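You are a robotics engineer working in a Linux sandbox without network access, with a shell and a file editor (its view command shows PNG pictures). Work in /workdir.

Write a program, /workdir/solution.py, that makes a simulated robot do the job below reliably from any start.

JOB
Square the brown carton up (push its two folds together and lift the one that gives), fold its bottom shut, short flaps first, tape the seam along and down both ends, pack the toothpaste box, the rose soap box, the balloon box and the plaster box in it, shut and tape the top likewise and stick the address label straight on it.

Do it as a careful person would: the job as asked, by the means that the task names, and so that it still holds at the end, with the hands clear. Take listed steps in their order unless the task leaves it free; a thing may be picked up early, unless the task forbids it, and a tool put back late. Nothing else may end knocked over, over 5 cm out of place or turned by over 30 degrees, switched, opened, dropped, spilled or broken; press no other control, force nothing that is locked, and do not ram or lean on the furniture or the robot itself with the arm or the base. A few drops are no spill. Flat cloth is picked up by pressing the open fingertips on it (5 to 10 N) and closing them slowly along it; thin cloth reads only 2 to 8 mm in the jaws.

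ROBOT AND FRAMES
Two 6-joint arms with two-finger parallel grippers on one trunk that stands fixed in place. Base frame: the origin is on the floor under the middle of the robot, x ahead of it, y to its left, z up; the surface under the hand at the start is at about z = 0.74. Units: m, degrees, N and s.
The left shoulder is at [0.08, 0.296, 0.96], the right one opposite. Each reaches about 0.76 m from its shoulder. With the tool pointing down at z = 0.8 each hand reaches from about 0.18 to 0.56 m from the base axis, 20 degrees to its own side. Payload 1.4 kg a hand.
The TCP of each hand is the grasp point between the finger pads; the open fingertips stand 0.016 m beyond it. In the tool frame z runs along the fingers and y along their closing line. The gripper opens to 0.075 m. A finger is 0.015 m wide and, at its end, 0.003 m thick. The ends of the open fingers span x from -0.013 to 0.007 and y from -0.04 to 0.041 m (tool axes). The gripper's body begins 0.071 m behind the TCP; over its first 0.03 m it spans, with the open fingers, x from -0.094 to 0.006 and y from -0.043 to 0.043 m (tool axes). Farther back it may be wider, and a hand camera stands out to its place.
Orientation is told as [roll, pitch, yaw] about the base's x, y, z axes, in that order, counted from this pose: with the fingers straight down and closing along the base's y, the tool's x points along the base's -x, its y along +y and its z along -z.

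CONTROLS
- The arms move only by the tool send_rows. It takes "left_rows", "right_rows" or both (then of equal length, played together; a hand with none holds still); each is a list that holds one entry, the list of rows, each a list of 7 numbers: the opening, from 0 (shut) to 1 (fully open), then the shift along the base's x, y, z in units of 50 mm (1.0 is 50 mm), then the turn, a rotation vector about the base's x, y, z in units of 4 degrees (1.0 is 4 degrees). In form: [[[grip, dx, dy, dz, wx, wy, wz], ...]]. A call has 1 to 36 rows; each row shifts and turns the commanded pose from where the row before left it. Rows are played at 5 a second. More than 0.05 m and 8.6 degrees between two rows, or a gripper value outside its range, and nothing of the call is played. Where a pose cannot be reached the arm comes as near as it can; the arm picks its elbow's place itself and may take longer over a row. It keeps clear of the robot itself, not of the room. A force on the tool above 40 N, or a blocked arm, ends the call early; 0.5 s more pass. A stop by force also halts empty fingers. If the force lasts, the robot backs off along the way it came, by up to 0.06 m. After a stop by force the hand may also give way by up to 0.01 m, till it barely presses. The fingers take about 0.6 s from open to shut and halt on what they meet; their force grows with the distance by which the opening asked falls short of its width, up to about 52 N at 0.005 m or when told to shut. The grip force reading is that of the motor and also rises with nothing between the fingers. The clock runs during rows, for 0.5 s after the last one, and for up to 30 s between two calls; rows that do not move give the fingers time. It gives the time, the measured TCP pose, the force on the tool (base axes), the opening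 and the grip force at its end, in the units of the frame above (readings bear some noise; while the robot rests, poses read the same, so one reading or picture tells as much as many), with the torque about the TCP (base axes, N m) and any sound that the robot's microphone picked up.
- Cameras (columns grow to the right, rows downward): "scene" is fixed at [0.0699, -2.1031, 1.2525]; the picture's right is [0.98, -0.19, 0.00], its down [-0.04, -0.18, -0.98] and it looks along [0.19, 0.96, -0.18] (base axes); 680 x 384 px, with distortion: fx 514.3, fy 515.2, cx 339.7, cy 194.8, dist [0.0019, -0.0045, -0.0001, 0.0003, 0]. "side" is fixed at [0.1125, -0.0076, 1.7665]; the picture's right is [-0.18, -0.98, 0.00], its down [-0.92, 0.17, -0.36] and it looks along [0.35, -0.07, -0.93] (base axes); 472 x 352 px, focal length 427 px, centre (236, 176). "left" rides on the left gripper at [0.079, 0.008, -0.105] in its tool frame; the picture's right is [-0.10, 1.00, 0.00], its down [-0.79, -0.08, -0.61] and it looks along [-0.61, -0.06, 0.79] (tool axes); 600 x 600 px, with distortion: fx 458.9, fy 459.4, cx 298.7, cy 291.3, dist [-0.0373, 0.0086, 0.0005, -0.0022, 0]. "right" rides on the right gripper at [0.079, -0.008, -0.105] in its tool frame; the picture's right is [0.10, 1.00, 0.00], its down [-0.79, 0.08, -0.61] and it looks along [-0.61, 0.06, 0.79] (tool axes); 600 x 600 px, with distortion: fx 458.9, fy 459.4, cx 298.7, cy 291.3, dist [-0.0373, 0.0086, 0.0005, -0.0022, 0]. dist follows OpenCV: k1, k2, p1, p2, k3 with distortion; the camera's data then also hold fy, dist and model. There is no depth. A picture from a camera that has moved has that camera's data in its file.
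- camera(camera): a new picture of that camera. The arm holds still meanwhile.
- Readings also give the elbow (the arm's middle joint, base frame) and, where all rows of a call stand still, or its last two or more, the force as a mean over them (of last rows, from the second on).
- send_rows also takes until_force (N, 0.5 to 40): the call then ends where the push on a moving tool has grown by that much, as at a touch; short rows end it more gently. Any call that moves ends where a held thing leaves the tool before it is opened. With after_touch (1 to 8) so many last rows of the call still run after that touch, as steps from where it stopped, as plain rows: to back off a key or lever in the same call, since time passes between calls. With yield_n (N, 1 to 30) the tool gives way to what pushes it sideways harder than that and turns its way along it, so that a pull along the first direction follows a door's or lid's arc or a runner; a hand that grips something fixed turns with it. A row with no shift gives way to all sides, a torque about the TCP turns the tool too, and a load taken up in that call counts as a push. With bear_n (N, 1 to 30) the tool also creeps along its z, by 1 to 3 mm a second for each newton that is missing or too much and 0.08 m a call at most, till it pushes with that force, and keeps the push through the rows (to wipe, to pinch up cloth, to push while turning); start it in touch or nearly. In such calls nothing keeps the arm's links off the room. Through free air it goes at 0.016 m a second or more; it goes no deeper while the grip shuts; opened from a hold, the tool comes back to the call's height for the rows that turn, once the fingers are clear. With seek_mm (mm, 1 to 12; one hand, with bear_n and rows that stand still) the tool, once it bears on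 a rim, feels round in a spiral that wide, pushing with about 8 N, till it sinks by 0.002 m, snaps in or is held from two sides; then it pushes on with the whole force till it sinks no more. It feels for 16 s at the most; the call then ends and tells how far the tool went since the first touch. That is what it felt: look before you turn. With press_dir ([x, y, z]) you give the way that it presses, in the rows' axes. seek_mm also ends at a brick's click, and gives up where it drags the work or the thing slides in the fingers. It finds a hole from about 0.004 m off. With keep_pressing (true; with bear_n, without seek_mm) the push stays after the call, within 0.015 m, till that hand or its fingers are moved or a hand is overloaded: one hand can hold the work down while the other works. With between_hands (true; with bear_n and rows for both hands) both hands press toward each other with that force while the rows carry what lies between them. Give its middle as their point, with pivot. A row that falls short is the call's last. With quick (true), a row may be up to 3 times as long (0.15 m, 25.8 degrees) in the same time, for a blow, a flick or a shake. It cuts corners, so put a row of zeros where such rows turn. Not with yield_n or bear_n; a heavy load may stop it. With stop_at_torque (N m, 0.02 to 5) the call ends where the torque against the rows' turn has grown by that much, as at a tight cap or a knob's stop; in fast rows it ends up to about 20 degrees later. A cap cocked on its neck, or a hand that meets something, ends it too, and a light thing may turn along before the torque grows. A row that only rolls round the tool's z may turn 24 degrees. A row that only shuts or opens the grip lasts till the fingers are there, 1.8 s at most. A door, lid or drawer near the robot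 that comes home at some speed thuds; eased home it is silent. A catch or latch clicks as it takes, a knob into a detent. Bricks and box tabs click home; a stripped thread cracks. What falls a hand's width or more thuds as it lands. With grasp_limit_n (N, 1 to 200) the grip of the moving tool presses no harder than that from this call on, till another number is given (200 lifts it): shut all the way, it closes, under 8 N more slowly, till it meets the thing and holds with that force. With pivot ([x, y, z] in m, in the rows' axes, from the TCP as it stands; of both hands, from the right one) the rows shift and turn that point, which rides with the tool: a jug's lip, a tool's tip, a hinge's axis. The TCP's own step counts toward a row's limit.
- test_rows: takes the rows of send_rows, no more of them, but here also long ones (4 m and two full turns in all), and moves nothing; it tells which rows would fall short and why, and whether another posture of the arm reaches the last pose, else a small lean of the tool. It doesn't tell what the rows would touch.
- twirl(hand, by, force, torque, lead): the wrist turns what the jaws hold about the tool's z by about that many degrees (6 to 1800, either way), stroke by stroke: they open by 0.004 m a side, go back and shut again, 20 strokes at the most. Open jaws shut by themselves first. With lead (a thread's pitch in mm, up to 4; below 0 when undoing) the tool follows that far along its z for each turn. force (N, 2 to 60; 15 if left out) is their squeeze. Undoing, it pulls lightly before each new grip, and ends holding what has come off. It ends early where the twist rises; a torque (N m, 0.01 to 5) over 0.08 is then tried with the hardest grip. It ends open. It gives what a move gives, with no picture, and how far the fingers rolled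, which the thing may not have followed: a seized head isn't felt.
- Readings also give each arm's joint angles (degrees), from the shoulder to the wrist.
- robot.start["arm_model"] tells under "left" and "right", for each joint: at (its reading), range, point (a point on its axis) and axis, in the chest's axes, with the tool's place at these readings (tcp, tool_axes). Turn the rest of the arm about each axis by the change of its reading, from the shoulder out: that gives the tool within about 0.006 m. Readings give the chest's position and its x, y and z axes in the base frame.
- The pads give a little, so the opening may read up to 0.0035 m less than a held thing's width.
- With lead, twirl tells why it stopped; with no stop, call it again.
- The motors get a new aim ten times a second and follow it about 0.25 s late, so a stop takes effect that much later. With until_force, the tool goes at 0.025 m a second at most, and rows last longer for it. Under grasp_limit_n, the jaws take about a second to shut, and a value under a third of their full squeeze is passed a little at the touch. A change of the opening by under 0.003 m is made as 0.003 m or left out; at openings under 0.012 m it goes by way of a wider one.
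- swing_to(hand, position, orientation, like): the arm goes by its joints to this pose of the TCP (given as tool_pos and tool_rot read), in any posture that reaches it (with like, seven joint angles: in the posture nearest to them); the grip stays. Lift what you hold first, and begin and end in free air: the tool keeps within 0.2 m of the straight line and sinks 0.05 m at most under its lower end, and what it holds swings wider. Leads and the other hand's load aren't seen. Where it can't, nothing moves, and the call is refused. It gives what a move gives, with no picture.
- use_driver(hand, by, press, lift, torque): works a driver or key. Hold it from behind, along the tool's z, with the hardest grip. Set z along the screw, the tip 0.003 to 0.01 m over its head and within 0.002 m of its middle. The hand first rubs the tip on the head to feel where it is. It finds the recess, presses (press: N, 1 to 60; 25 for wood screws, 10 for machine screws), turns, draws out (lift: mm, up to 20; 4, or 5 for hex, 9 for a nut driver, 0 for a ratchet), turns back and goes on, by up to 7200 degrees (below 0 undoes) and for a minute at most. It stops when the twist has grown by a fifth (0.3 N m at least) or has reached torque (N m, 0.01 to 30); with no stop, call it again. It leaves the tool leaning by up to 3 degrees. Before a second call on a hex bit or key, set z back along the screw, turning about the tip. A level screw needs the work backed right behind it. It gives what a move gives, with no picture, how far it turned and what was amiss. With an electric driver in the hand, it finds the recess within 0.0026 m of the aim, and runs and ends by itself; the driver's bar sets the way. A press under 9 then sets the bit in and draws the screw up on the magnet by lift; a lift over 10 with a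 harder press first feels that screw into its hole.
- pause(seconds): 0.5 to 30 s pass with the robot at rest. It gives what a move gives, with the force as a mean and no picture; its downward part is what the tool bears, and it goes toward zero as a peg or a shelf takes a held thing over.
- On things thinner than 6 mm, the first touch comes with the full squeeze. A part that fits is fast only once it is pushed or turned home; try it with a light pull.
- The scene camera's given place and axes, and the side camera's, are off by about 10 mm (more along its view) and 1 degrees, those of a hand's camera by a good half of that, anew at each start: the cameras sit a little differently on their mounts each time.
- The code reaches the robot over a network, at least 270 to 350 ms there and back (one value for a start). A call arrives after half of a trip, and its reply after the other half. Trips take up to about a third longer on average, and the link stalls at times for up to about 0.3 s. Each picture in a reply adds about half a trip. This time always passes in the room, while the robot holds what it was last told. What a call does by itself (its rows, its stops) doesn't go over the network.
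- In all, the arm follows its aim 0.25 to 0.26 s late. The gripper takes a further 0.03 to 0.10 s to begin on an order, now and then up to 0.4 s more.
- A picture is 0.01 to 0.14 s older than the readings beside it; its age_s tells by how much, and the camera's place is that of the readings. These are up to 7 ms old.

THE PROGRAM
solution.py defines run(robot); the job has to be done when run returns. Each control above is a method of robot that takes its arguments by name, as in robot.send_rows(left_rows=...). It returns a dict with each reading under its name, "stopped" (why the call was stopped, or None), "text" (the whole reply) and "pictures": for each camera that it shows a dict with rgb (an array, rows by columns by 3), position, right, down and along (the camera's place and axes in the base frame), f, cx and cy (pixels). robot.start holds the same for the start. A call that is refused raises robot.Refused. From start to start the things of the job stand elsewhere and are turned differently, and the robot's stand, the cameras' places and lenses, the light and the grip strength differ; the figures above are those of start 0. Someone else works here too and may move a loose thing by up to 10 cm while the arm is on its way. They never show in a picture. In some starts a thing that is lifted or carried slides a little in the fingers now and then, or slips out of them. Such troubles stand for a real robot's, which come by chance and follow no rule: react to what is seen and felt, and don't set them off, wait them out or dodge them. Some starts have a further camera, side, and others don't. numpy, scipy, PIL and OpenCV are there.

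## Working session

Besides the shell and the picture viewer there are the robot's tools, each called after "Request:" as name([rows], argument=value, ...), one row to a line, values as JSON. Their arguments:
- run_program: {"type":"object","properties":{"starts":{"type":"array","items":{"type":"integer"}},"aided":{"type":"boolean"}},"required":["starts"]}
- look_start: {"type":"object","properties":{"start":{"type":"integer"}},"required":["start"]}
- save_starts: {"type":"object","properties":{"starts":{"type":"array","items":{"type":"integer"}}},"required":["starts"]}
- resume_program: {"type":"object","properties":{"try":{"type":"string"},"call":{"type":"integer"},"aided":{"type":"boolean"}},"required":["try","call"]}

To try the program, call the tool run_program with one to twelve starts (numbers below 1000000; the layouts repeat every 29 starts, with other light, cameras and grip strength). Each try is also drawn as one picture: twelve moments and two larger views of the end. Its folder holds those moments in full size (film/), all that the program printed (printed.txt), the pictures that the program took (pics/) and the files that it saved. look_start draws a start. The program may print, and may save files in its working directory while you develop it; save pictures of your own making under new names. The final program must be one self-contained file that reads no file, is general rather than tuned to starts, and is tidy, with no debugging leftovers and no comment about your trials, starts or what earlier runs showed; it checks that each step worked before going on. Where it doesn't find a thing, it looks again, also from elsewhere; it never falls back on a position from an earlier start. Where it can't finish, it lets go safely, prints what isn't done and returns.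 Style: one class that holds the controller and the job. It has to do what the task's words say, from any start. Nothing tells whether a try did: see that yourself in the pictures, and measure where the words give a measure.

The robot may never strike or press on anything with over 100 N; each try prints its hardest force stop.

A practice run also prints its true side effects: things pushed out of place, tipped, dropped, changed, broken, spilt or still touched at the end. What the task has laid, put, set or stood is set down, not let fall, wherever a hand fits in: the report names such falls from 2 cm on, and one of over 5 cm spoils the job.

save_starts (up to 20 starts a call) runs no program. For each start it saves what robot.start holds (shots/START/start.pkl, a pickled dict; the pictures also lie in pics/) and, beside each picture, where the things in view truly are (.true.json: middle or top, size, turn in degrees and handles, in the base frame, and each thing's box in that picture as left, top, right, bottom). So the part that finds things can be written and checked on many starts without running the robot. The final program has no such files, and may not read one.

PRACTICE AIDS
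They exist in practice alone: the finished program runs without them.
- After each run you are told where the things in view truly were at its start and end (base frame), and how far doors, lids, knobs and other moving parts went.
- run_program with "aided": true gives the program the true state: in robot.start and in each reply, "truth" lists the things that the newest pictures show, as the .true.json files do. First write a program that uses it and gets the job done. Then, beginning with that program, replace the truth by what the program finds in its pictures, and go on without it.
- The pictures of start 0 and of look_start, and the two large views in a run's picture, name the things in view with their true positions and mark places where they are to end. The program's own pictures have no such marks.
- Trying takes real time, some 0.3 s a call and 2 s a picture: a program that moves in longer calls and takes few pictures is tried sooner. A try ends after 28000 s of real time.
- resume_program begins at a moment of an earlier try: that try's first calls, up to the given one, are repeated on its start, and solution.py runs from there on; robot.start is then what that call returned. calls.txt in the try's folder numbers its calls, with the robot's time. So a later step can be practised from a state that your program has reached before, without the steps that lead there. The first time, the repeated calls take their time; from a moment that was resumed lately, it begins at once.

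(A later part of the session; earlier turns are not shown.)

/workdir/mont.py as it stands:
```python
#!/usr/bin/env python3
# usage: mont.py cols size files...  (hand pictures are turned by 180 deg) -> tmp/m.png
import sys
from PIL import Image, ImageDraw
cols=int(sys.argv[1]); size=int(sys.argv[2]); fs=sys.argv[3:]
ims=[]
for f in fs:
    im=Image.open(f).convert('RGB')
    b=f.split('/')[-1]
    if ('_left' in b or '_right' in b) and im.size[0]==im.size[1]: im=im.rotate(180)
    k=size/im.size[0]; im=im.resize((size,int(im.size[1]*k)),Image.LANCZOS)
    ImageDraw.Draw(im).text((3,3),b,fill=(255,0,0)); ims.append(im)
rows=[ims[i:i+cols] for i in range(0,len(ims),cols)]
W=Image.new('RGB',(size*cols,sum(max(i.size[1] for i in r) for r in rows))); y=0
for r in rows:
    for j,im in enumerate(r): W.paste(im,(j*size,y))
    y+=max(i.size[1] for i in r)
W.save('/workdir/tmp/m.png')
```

View /workdir/tmp/a.png

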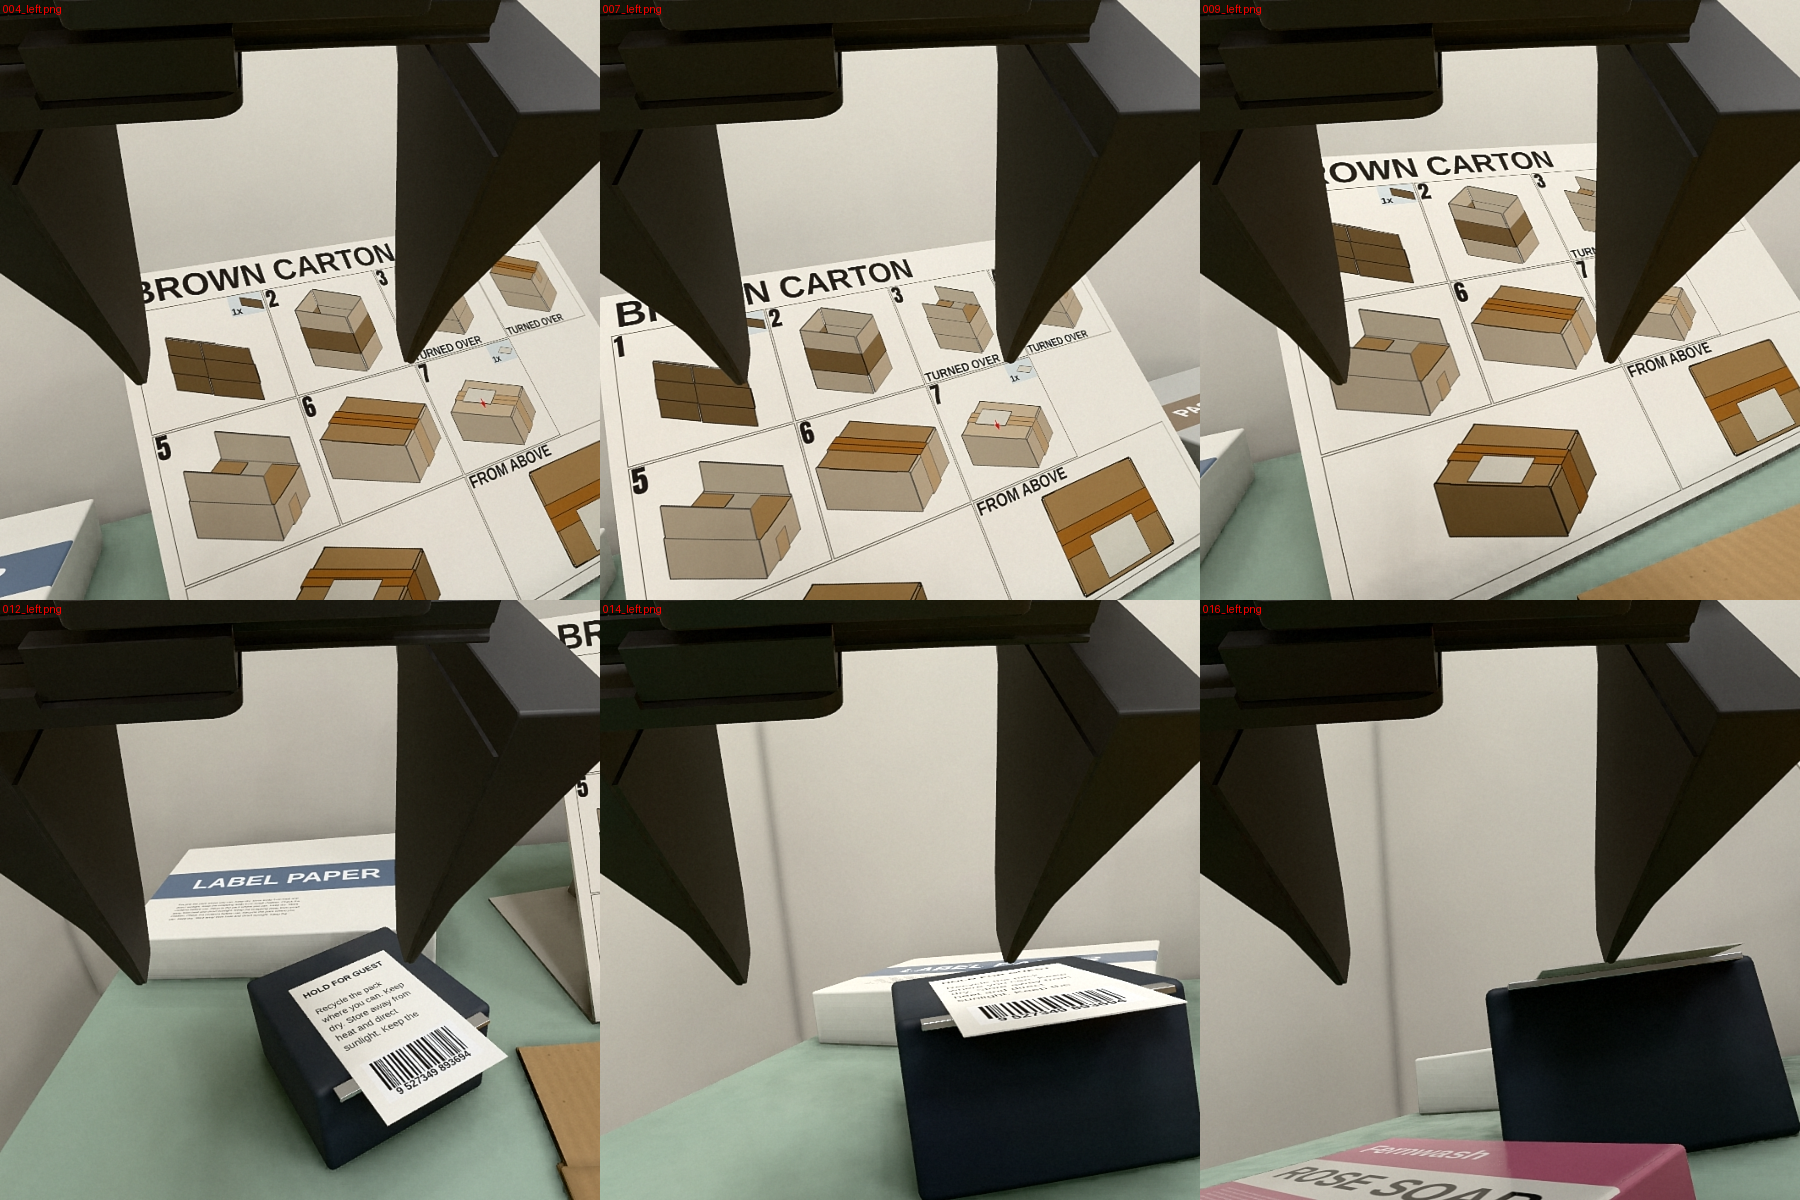

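View /workdir/tmp/m.png

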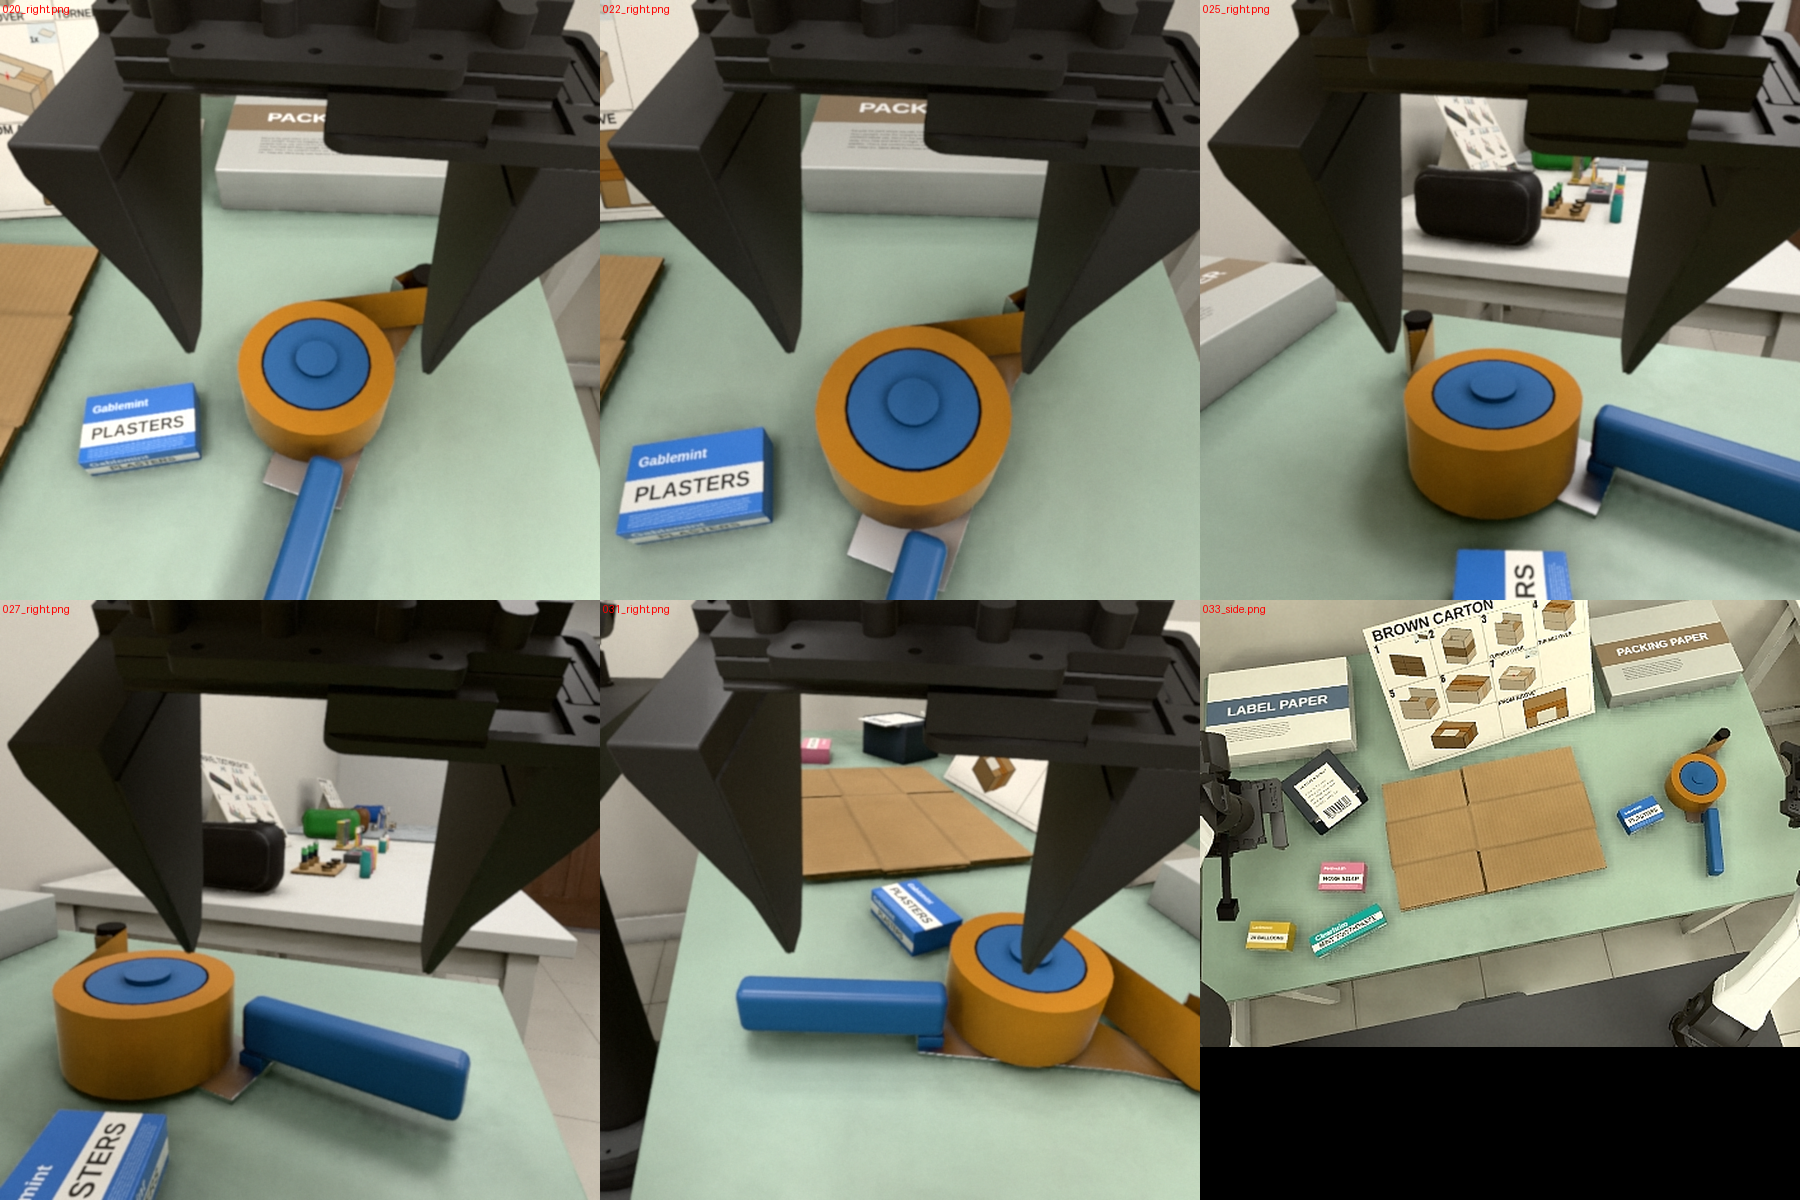

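```bash
cd /workdir; mkdir -p dev; cat > dev/kin.py <<'E'
import numpy as np
from scipy.spatial.transform import Rotation as Rot
R0=np.diag([-1.,1,-1])
def rot(r,p,y): return Rot.from_euler('xyz',[r,p,y],degrees=True).as_matrix()@R0
def rpy(R): return Rot.from_matrix(R@R0).as_euler('xyz',degrees=True)
def about(ax,deg):
    ax=np.array(ax,float); return Rot.from_rotvec(ax/np.linalg.norm(ax)*np.radians(deg)).as_matrix()
def unit(v): v=np.array(v,float); return v/np.linalg.norm(v)
def frame(z,x=None,y=None):
    z=unit(z)
    if x is not None:
        x=np.array(x,float); x=unit(x-z*(x@z)); y=np.cross(z,x)
    else:
        y=np.array(y,float); y=unit(y-z*(y@z)); x=np.cross(y,z)
    return np.column_stack([x,y,z])
LIM=np.array([[-148,173],[-88,118],[2,175],[-88,88],[2,178],[-118,118]],float)
def ik(h,p,R):
    """joint angles (deg) [yaw, shoulder, elbow, wpitch, wyaw, roll], margin (deg; <0 unreachable), link points"""
    sg=1 if h=='left' else -1
    B=np.array([0.06,0.3*sg,0.96])
    z=R[:,2]; W=np.asarray(p)-0.1664*z-0.044*R[:,0]
    d=W-B; az=np.arctan2(d[1],d[0]); er=np.array([np.cos(az),np.sin(az),0]); et=np.array([-er[1],er[0],0]); ez=np.array([0,0,1.])
    side=np.arcsin(np.clip(z@et,-1,1)); tp=np.arctan2(z@er,z@ez)
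    if tp<-np.pi/2: tp+=2*np.pi
    a=np.sin(tp)*er+np.cos(tp)*ez
    P5=W-0.074*a; S=B+0.02*er; v=P5-S; r,hh=v@er,v@ez; D=np.hypot(r,hh)
    l1,l2=0.264,0.2522; off=np.arctan2(0.06,0.245)
    c=(D*D-l1*l1-l2*l2)/(2*l1*l2); over=max(0,D-(l1+l2))
    e=np.arccos(np.clip(c,-1,1))
    q2=np.arctan2(r,hh)-np.arctan2(l2*np.sin(e),l1+l2*np.cos(e)); q4=e+off; q5=tp-q2-q4
    n=np.cross(et,a)   # in-plane normal
    x0=n; y0=np.cross(z,x0)
    roll=np.arctan2(R[:,0]@y0,R[:,0]@x0)
    q=np.degrees([-sg*az,q2,q4,q5,np.pi/2+sg*side,-sg*roll])
    m=min((q-LIM[:,0]).min(),(LIM[:,1]-q).min(),np.degrees(e)-8 if over==0 else -8-over*1000)
    E=S+l1*(np.sin(q2)*er+np.cos(q2)*ez)
    return q,m,(S,E,P5,W)
if __name__=='__main__':
    for h,p,r,j in [('left',[0.3132,0.2416,1.0173],[0.2,-0.1,0],[11.3,7.2,88.3,84.4,90.3,11.3]),('right',[0.2835,-0.4263,0.955],[-0.6,0,-0.2],[-25.0,5.3,104.7,69.8,90.5,-24.8]),('left',[0.4498,0.0505,1.0001],[-0.1,-34.7,-9.6],[35.8,22.1,77.1,49.0,104.4,22.0]),('right',[0.4736,-0.3789,0.8918],[0,-30,-80],[-4.8,29.4,87.9,53.8,119.0,72.8]),('left',[0.4993,0.2473,0.8503],[0,-50,32.3],[16.5,23.2,118.2,0,125.1,36.3])]:
        print(np.round(ik(h,p,rot(*r))[0],1),j)
E
python3 dev/kin.py
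```

```text
[11.2  7.2 88.4 84.4 90.2 11.2] [11.3, 7.2, 88.3, 84.4, 90.3, 11.3]
[-25.    5.2 104.8  69.7  90.5 -24.8] [-25.0, 5.3, 104.7, 69.8, 90.5, -24.8]
[ 35.8  22.   77.2  48.9 104.5  22. ] [35.8, 22.1, 77.1, 49.0, 104.4, 22.0]
[ -4.9  29.7  87.3  54.5 118.9  73. ] [-4.8, 29.4, 87.9, 53.8, 119.0, 72.8]
[ 16.6  23.4 117.8   0.8 125.2  36.3] [16.5, 23.2, 118.2, 0, 125.1, 36.3]
```

```bash
cd /workdir; cat > dev/lib.py <<'E'
import pickle, re, time
class Arm:
    def __init__(s,robot):
        s.r=robot; s.last=robot.start; s.truth={}
        s.cmd={h:s.pose(h) for h in ('left','right')}
        s.g={h:min(1,s.last[h+'_gripper_width']/0.075) for h in ('left','right')}
        s.upd(robot.start)
    def upd(s,rep):
        for t in rep.get('truth') or []: s.truth[t['name']]=t
        s.fresh=[t['name'] for t in rep.get('truth') or []]
    def pose(s,h): return np.array(s.last[h+'_tool_pos']), rot(*s.last[h+'_tool_rot'])
    def force(s,h): return np.array(s.last[h+'_force'])
    def play(s,paths,tag='',**kw):
        """paths: hand -> list of (p,R,g), equal lengths"""
        n=len(next(iter(paths.values())))
        for i in range(0,n,36):
            a={}
            for h,P in paths.items():
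                p0,Ra=s.cmd[h]; rows=[]
                for p,R,g in P[i:i+36]:
                    if ik(h,p,R)[1]<0: print('  !! unreachable',h,np.round(p,3),np.round(rpy(R)),np.round(ik(h,p,R)[0]))
                    rows.append([float(g),*map(float,(p-p0)/0.05),*map(float,Rot.from_matrix(R@Ra.T).as_rotvec(degrees=True)/4)]); p0,Ra=p,R
                a[h+'_rows']=[rows]; s.cmd[h]=(p0,Ra); s.g[h]=g
            rep=s.r.send_rows(**a,**kw); s.last=rep; s.upd(rep)
            if rep['stopped']:
                for h in paths: s.cmd[h]=s.pose(h)
                break
        for h in paths:
            q,Rq=s.pose(h); p,R=s.cmd[h]
            print(f"{rep['clock']:.1f} {tag} {h[0]} at",np.round(q,4),np.round(rpy(Rq)).astype(int),'err',np.round((q-p)*1000,1),'F',rep[h+'_force'],'w',rep[h+'_gripper_width'])
        if rep['stopped']: print('   STOP',rep['stopped'][:150])
        for l in rep['text'].split('\n'):
            if not re.match(r"(clock|left_|right_|chest|left joints|right joints|stopped)",l): print('   >>',l[:300])
        return rep
    def go(s,left=None,right=None,v=0.03,w=8,tag='',n=None,**kw):
        """each: (p,R,g) or list of them; None entries keep the present value"""
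        T={h:(t if isinstance(t,list) else [t]) for h,t in (('left',left),('right',right)) if t is not None}
        cur={h:(*s.cmd[h],s.g[h]) for h in T}; paths={h:[] for h in T}
        for k in range(max(len(t) for t in T.values())):
            seg={}; m=n or 1
            for h in T:
                t=list(T[h][min(k,len(T[h])-1)])+[None,None]
                p=cur[h][0] if t[0] is None else np.array(t[0],float); R=cur[h][1] if t[1] is None else t[1]; g=cur[h][2] if t[2] is None else t[2]
                wv=Rot.from_matrix(R@cur[h][1].T).as_rotvec(); seg[h]=(p,R,g,wv)
                m=max(m,int(np.ceil(np.linalg.norm(p-cur[h][0])/v-1e-6)),int(np.ceil(np.degrees(np.linalg.norm(wv))/w-1e-6)))
            for h in T:
                p,R,g,wv=seg[h]
                for i in range(1,m+1): paths[h].append((cur[h][0]+(p-cur[h][0])*i/m,Rot.from_rotvec(wv*i/m).as_matrix()@cur[h][1],g))
                cur[h]=(p,R,g)
        return s.play(paths,tag,**kw)
    def pic(s,*cs):
        for c in cs:
            rep=s.r.camera(camera=c); s.upd(rep)
        return rep['pictures'][c]
    def tr(s,*keys):
        out=[]
        for n in s.fresh:
            t=s.truth[n]
            if any(k in n for k in keys):
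                m=n.replace('brown carton','C')
                out.append(f"{m}:{t['now']:.0f}" if 'now' in t else f"{m}:{t.get('centre',t.get('top'))} y{t.get('yaw')} t{t.get('tilt')}")
        print('   T',' | '.join(out))
E
cat > mk.sh <<'E'
#!/bin/bash
cat /workdir/dev/kin.py | sed '/^if __name__/,$d' > /workdir/solution.py; cat /workdir/dev/lib.py "$@" >> /workdir/solution.py
E
chmod +x mk.sh
cat > dev/e1.py <<'E'
def look(c,h,target,z,dist,x=(0,0,-1),off=15):
    # puts target 'off' degrees from the tool z in the camera's clear field
    R=frame(z,x=x); d=R@np.array([-np.sin(np.radians(off)),0,np.cos(np.radians(off))])
    cam=np.array(target)-d*dist; p=cam-R@np.array([0.079,0,-0.105])
    return p,R
def run(robot):
    c=Arm(robot); print(time.time())
    c.pic('side'); c.tr('gun')
    G=np.array([0.431,-0.262,0.77]); 
    head=G+[0.14,-0.05,0]
    c.go(right=([0.45,-0.3,0.98],rot(0,0,0)))
    c.go(right=([0.555,-0.31,0.85],rot(0,-8,0))); c.pic('right')
    c.go(right=([0.57,-0.29,0.85],rot(0,-8,-80))); c.pic('right')
    c.go(right=([0.57,-0.27,0.84],rot(0,-30,-90))); c.pic('right')
    c.go(right=[([0.55,-0.3,0.88],rot(0,-10,0)),([0.56,-0.34,0.84],rot(0,-30,90))]); c.pic('right')
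    c.go(right=([0.55,-0.38,0.82],rot(0,-45,80))); c.pic('right')
    c.go(right=([0.43,-0.3,0.87],rot(0,0,0))); c.pic('right')
    # look at each other
    c.go(right=([0.42,-0.13,1.0],rot(0,0,0)),left=([0.42,0.10,1.12],rot(0,-55,-90))); c.pic('left','side','scene')
    c.go(right=([0.42,-0.13,1.0],rot(0,0,-90))); c.pic('left','side')
    c.go(right=([0.42,-0.13,1.0],rot(0,0,90),0)); c.pic('left','side'); print(time.time())
E
./mk.sh dev/e1.py
```

```text
(no output)
```

Request:
run_program(starts=[5], aided=true)

```text
start 5: the program ran to its end; ended at 36 s after 24 calls; force stops 0; side effects: none; picture: runs/004_start5/film.png
truly, at the start (base frame, m): brown carton middle [0.405, 0.155, 0.742], turned -103.0 degrees; toothpaste box middle [0.286, 0.405, 0.756], turned -92.0 degrees; brown carton inside top [0.362, 0.165, 0.828], turned -103.0 degrees; rose soap box middle [0.376, 0.393, 0.755], turned 177.0 degrees; balloon box middle [0.361, 0.525, 0.758], turned 101.0 degrees; plaster box middle [0.3, -0.2, 0.753], turned -98.0 degrees; address label middle [0.523, 0.413, 0.815], turned -62.0 degrees; blue tape gun middle [0.431, -0.262, 0.769], turned -3.0 degrees; brown carton left bottom flap middle [0.326, 0.209, 0.749], turned to 0.0 degrees (shut 90.0, open 0.0); brown carton front bottom flap middle [0.314, 0.176, 0.742], turned to 0.0 degrees (shut 90.0, open 0.0); brown carton left wall middle [0.413, 0.189, 0.749], turned to 2.0 degrees (shut 90.0, open 0.0); label feeder middle [0.546, 0.425, 0.777], turned -62.0 degrees; brown carton right wall middle [0.359, -0.045, 0.745], turned to 2.0 degrees (shut 90.0, open 0.0); brown carton left top flap middle [0.501, 0.169, 0.749], turned to 0.0 degrees (shut 90.0, open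 0.0); brown carton right top flap middle [0.447, -0.065, 0.745], turned to -0.0 degrees (shut 90.0, open 0.0); brown carton right bottom flap middle [0.272, -0.025, 0.745], turned to -0.0 degrees (shut 90.0, open 0.0)
truly, at the end (base frame, m): toothpaste box middle [0.286, 0.405, 0.756], turned -92.0 degrees; brown carton inside top [0.362, 0.165, 0.828], turned -103.0 degrees; rose soap box middle [0.376, 0.393, 0.755], turned 177.0 degrees; balloon box middle [0.361, 0.525, 0.758], turned 101.0 degrees; plaster box middle [0.3, -0.2, 0.753], turned -98.0 degrees; address label middle [0.523, 0.413, 0.815], turned -62.0 degrees; blue tape gun middle [0.431, -0.262, 0.769], turned -3.0 degrees; brown carton right top flap middle [0.447, -0.065, 0.745], turned to -0.0 degrees (shut 90.0, open 0.0); brown carton back top flap middle [0.459, -0.032, 0.752], turned to 0.0 degrees (shut 90.0, open 0.0); brown carton right wall middle [0.359, -0.045, 0.745], turned to 2.0 degrees (shut 90.0, open 0.0); brown carton back wall middle [0.367, -0.011, 0.752], turned to 178.0 degrees (shut 90.0, open 0.0); brown carton right bottom flap middle [0.272, -0.025, 0.745], turned to -0.0 degrees (shut 90.0, open 0.0); brown carton back bottom flap middle [0.276, 0.011, 0.752], turned to 0.0 degrees (shut 90.0, open 0.0); brown carton left wall middle [0.413, 0.189, 0.749], turned to 2.0 degrees (shut 90.0, open 0.0); brown carton left top flap middle [0.501, 0.169, 0.749], turned to 0.0 degrees (shut 90.0, open 0.0); brown carton left bottom flap middle [0.326, 0.209, 0.749], turned to 0.0 degrees (shut 90.0, open 0.0)
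truly, parts that move: brown carton left bottom flap turns from 90 (shut) to 0 (open) degrees: 0 at the start, 0 to 0 on the way, 0 at the end; brown carton front bottom flap turns from 90 (shut) to 0 (open) degrees: 0 at the start, 0 to 0 on the way, 0 at the end; brown carton left wall turns from 90 (shut) to 0 (open) degrees: 2 at the start, 2 to 2 on the way, 2 at the end; brown carton right wall turns from 90 (shut) to 0 (open) degrees: 2 at the start, 2 to 2 on the way, 2 at the end; brown carton left top flap turns from 90 (shut) to 0 (open) degrees: 0 at the start, 0 to 0 on the way, 0 at the end; brown carton right top flap turns from 90 (shut) to 0 (open) degrees: -0 at the start, -0 to -0 on the way, -0 at the end; brown carton right bottom flap turns from 90 (shut) to 0 (open) degrees: -0 at the start, -0 to -0 on the way, -0 at the end; brown carton back top flap turns from 90 (shut) to 0 (open) degrees: 0 at the start, 0 to 0 on the way, 0 at the end
[ -0.   0. -30.] [20. 38. 49. 93. 90. 50.]
  !! unreachable right [ 0.42 -0.13  1.  ] [ -0.  -0. -37.] [20. 37. 51. 92. 90. 57.]
  !! unreachable right [ 0.42 -0.13  1.  ] [ -0.   0. -45.] [20. 35. 54. 91. 90. 65.]
  !! unreachable right [ 0.42 -0.13  1.  ] [ -0.   0. -52.] [19. 33. 57. 90. 90. 72.]
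  !! unreachable right [ 0.42 -0.13  1.  ] [ -0.   0. -60.] [19. 32. 60. 89. 90. 79.]
  !! unreachable right [ 0.42 -0.13  1.  ] [ -0.   0. -67.] [19. 30. 62. 88. 90. 86.]
29.2  r at [ 0.4197 -0.1545  0.9789] [  0   0 -90] err [ -0.3 -24.5 -21.1] F [-0.6, -0.7, -1.0] w 0.075
  !! unreachable right [ 0.42 -0.13  1.  ] [ -0.   0. -67.] [19. 30. 62. 88. 90. 85.]
  !! unreachable right [ 0.42 -0.13  1.  ] [ -0.   0. -59.] [19. 32. 59. 89. 90. 78.]
  !! unreachable right [ 0.42 -0.13  1.  ] [ -0.   0. -51.] [19. 34. 56. 90. 90. 70.]
  !! unreachable right [ 0.42 -0.13  1.  ] [ -0.   0. -43.] [20. 35. 53. 91. 90. 63.]
  !! unreachable right [ 0.42 -0.13  1.  ] [ -0.   0. -35.] [20. 37. 51. 92. 90. 55.]
  !! unreachable right [ 0.42 -0.13  1.  ] [ -0.   0. -27.] [21. 39. 48. 93. 90. 48.]
  !! unreachable right [ 0.42 -0.13  1.  ] [ -0.   0. -20.] [21. 40. 45. 95. 90. 41.]
  !! unreachable right [ 0.42 -0.13  1.  ] [ -0.   0. -12.] [22. 42. 42. 96. 90. 34.]
  !! unreachable right [ 0.42 -0.13  1.  ] [-0.  0. -4.] [22. 43. 40. 97. 90. 26.]
  !! unreachable right [ 0.42 -0.13  1.  ] [-0.  0.  4.] [23. 44. 38. 97. 90. 19.]
  !! unreachable right [ 0.42 -0.13  1.  ] [-0.  0. 12.] [24. 45. 37. 98. 90. 12.]
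  !! unreachable right [ 0.42 -0.13  1.  ] [-0.  0. 20.] [25. 46. 36. 99. 90.  5.]
  !! unreachable right [ 0.42 -0.13  1.  ] [ 0.  0. 27.] [25. 46. 36. 99. 90. -2.]
  !! unreachable right [ 0.42 -0.13  1.  ] [ 0.  0. 35.] [26. 45. 36. 98. 90. -9.]
  !! unreachable right [ 0.42 -0.13  1.  ] [ 0.  0. 43.] [ 27.  45.  37.  98.  90. -16.]
  !! unreachable right [ 0.42 -0.13  1.  ] [ 0.  0. 51.] [ 28.  44.  39.  97.  90. -23.]
  !! unreachable right [ 0.42 -0.13  1.  ] [ 0.  0. 59.] [ 28.  42.  41.  96.  90. -30.]
  !! unreachable right [ 0.42 -0.13  1.  ] [ 0.  0. 67.] [ 29.  41.  44.  95.  90. -37.]
  !! unreachable right [ 0.42 -0.13  1.  ] [ 0.  0. 74.] [ 30.  40.  47.  94.  90. -45.]
  !! unreachable right [ 0.42 -0.13  1.  ] [ 0.  0. 82.] [ 30.  38.  49.  93.  90. -52.]
  !! unreachable right [ 0.42 -0.13  1.  ] [ 0.  0. 90.] [ 31.  36.  52.  92.  90. -59.]
35.5  r at [ 0.42   -0.1548  0.9781] [ 1  0 90] err [  0.  -24.8 -21.9] F [2.8, 0.9, 2.0] w 0.0
1798816507.273641
```

```bash
cd /workdir; R=runs/004_start5; grep -v '!!' $R/printed.txt | cut -c1-200; ls $R/pics/*.png | tr '\n' ' '; F=$(ls $R/pics/0*_right.png | tail -n +2); ./mont.py 3 600 $F; cp tmp/m.png tmp/a.png; ./mont.py 3 600 $(ls $R/pics/0*_left.png | tail -n 3)
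```

```text
1798816479.083264
   T blue tape gun:[0.431, -0.262, 0.769] y-3.0 t0
2.1  r at [ 0.4475 -0.3     0.9784] [0 0 0] err [-2.5  0.  -1.6] F [-2.9, 0.5, -1.8] w 0.075
4.1  r at [ 0.5546 -0.3101  0.8504] [ 0 -8  0] err [-0.4 -0.1  0.4] F [-4.6, 0.6, -0.7] w 0.075
7.4  r at [ 0.57   -0.2899  0.85  ] [  0  -8 -80] err [0.  0.1 0. ] F [-4.7, -0.1, -0.6] w 0.075
9.6  r at [ 0.5679 -0.2689  0.8382] [  0 -30 -90] err [-2.1  1.1 -1.8] F [3.6, 1.7, -0.6] w 0.075
15.7  r at [ 0.5581 -0.3402  0.8407] [  0 -30  90] err [-1.9 -0.2  0.7] F [-4.1, 0.7, -0.1] w 0.075
17.5  r at [ 0.5491 -0.3805  0.8212] [  0 -45  80] err [-0.9 -0.5  1.2] F [-2.6, 0.7, -0.2] w 0.075
21.1  r at [ 0.4303 -0.3007  0.8703] [0 0 0] err [ 0.3 -0.7  0.3] F [-1.3, -0.9, -0.8] w 0.075
24.8  l at [0.407  0.1227 1.1076] [ -5 -51 -80] err [-13.   22.7 -12.4] F [-2.1, 0.6, -1.9] w 0.075
24.8  r at [ 0.4202 -0.1537  0.9795] [1 0 0] err [  0.2 -23.7 -20.5] F [-1.6, -1.5, -1.7] w 0.075
   >> right hand out of reach, approached as far as the arm can: row 12 (row 12: joint 4 at its end (1 is at the shoulder); short by 0.016 m and 0.0 degrees)
29.2  r at [ 0.4197 -0.1545  0.9789] [  0   0 -90] err [ -0.3 -24.5 -21.1] F [-0.6, -0.7, -1.0] w 0.075
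35.5  r at [ 0.42   -0.1548  0.9781] [ 1  0 90] err [  0.  -24.8 -21.9] F [2.8, 0.9, 2.0] w 0.0
1798816507.273641
runs/004_start5/pics/000_left.png runs/004_start5/pics/000_right.png runs/004_start5/pics/000_scene.png runs/004_start5/pics/000_side.png runs/004_start5/pics/001_side.png runs/004_start5/pics/004_right.png runs/004_start5/pics/007_right.png runs/004_start5/pics/009_right.png runs/004_start5/pics/012_right.png runs/004_start5/pics/014_right.png runs/004_start5/pics/017_right.png runs/004_start5/pics/019_left.png runs/004_start5/pics/020_side.png runs/004_start5/pics/021_scene.png runs/004_start5/pics/023_left.png runs/004_start5/pics/024_side.png runs/004_start5/pics/027_left.png runs/004_start5/pics/028_side.png 
```

View /workdir/tmp/a.png

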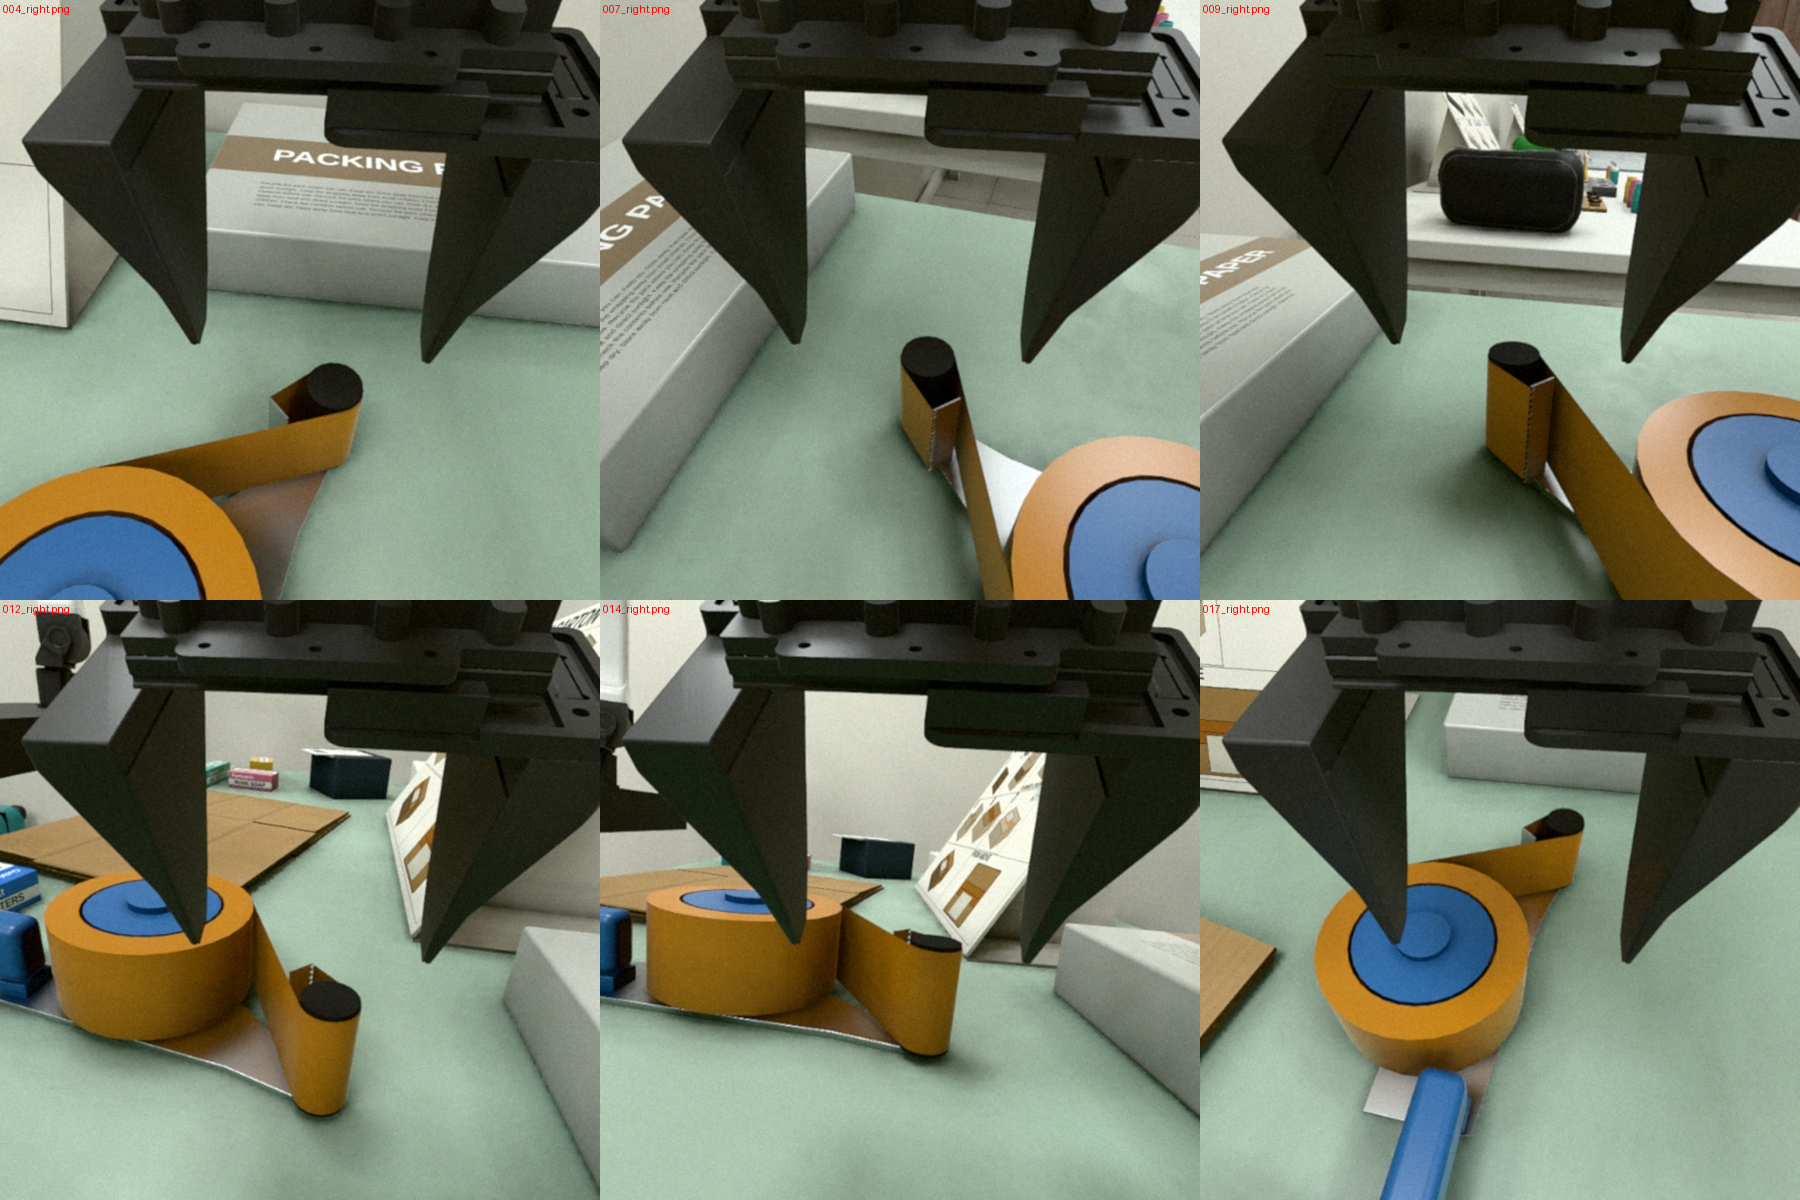

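View /workdir/tmp/m.png

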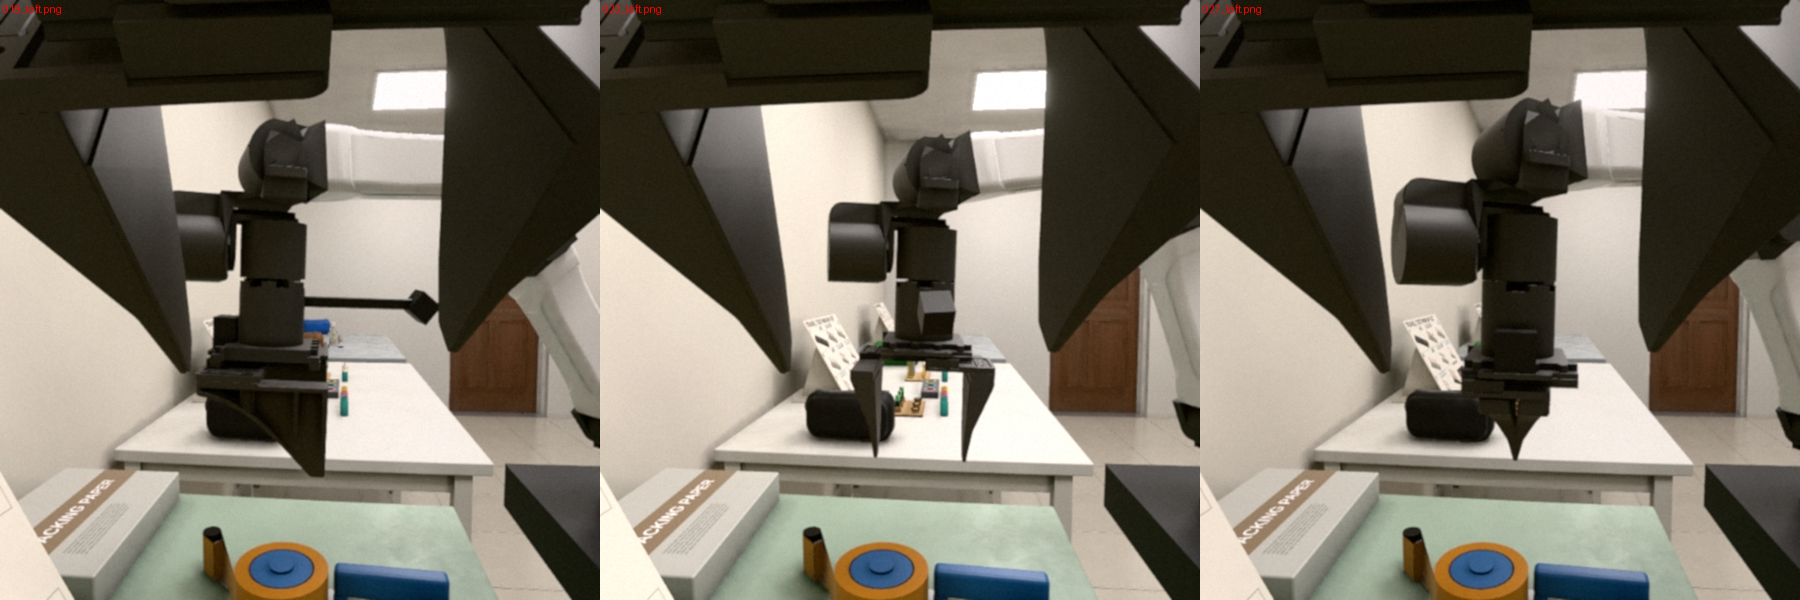

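```bash
cd /workdir
cat > dev/e2.py <<'E'
def run(robot):
    c=Arm(robot); c.pic('side'); c.tr('wall')
    t=c.truth['brown carton inside']; a=np.radians(t['yaw']+180); u=np.array([np.cos(a),np.sin(a),0]); ez=np.array([0,0,1.]); v=np.cross(u,ez)
    O=np.array(t['top'])+0.045*v; O[2]=0.74
    P=lambda U,V,Z: O+U*u+V*v+Z*ez
    yaw=t['yaw']+90
    RL=about(v,-30)@rot(0,-10,yaw); RR=about(v,30)@rot(0,-10,yaw)
    tip=lambda p,R: (p-0.016*R[:,2],R,0)
    c.go(left=tip(P(0.14,0,0.08),RL),right=tip(P(-0.31,0,0.08),RR))
    c.go(left=tip(P(0.14,0,0.02),RL),right=tip(P(-0.31,0,0.02),RR)); c.pic('left','right','side')
    c.go(left=tip(P(0.14,0,-0.02),RL),until_force=5,v=0.004,tag='table'); zl=c.pose('left')[0][2]+0.016*RL[2,2]-0.74
    c.go(right=tip(P(-0.31,0,-0.02),RR),until_force=5,v=0.004,tag='table'); zr=c.pose('right')[0][2]+0.016*RR[2,2]-0.74
    print(zl,zr)
    c.go(left=tip(P(0.14,0,zl+0.002),RL),right=tip(P(-0.31,0,zr+0.002),RR))
    for d in (0.01,0.015,0.02,0.025,0.03):
        c.go(left=tip(P(0.14-d,0,zl+0.002),RL),right=tip(P(-0.31+d,0,zr+0.002),RR),v=0.003); c.tr('wall','inside')
    c.pic('left','right','side')
    for th in (5,10,15,20,30,40,50,60,70,80,90):
        r=np.radians(th)
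        c.go(right=tip(P(-0.12-0.16*np.cos(r),0,zr+0.002+0.155*np.sin(r)),RR),v=0.006,tag=str(th)); c.tr('wall','inside')
        if th in (20,60,90): c.pic('left','right','side')
    c.go(right=tip(P(-0.26,0,0.2),RR),v=0.01); c.tr('wall','inside','flap')
    robot.pause(seconds=10); c.pic('side','scene'); c.tr('wall','inside','flap')
E
./mk.sh dev/e2.py
```

```text
(no output)
```

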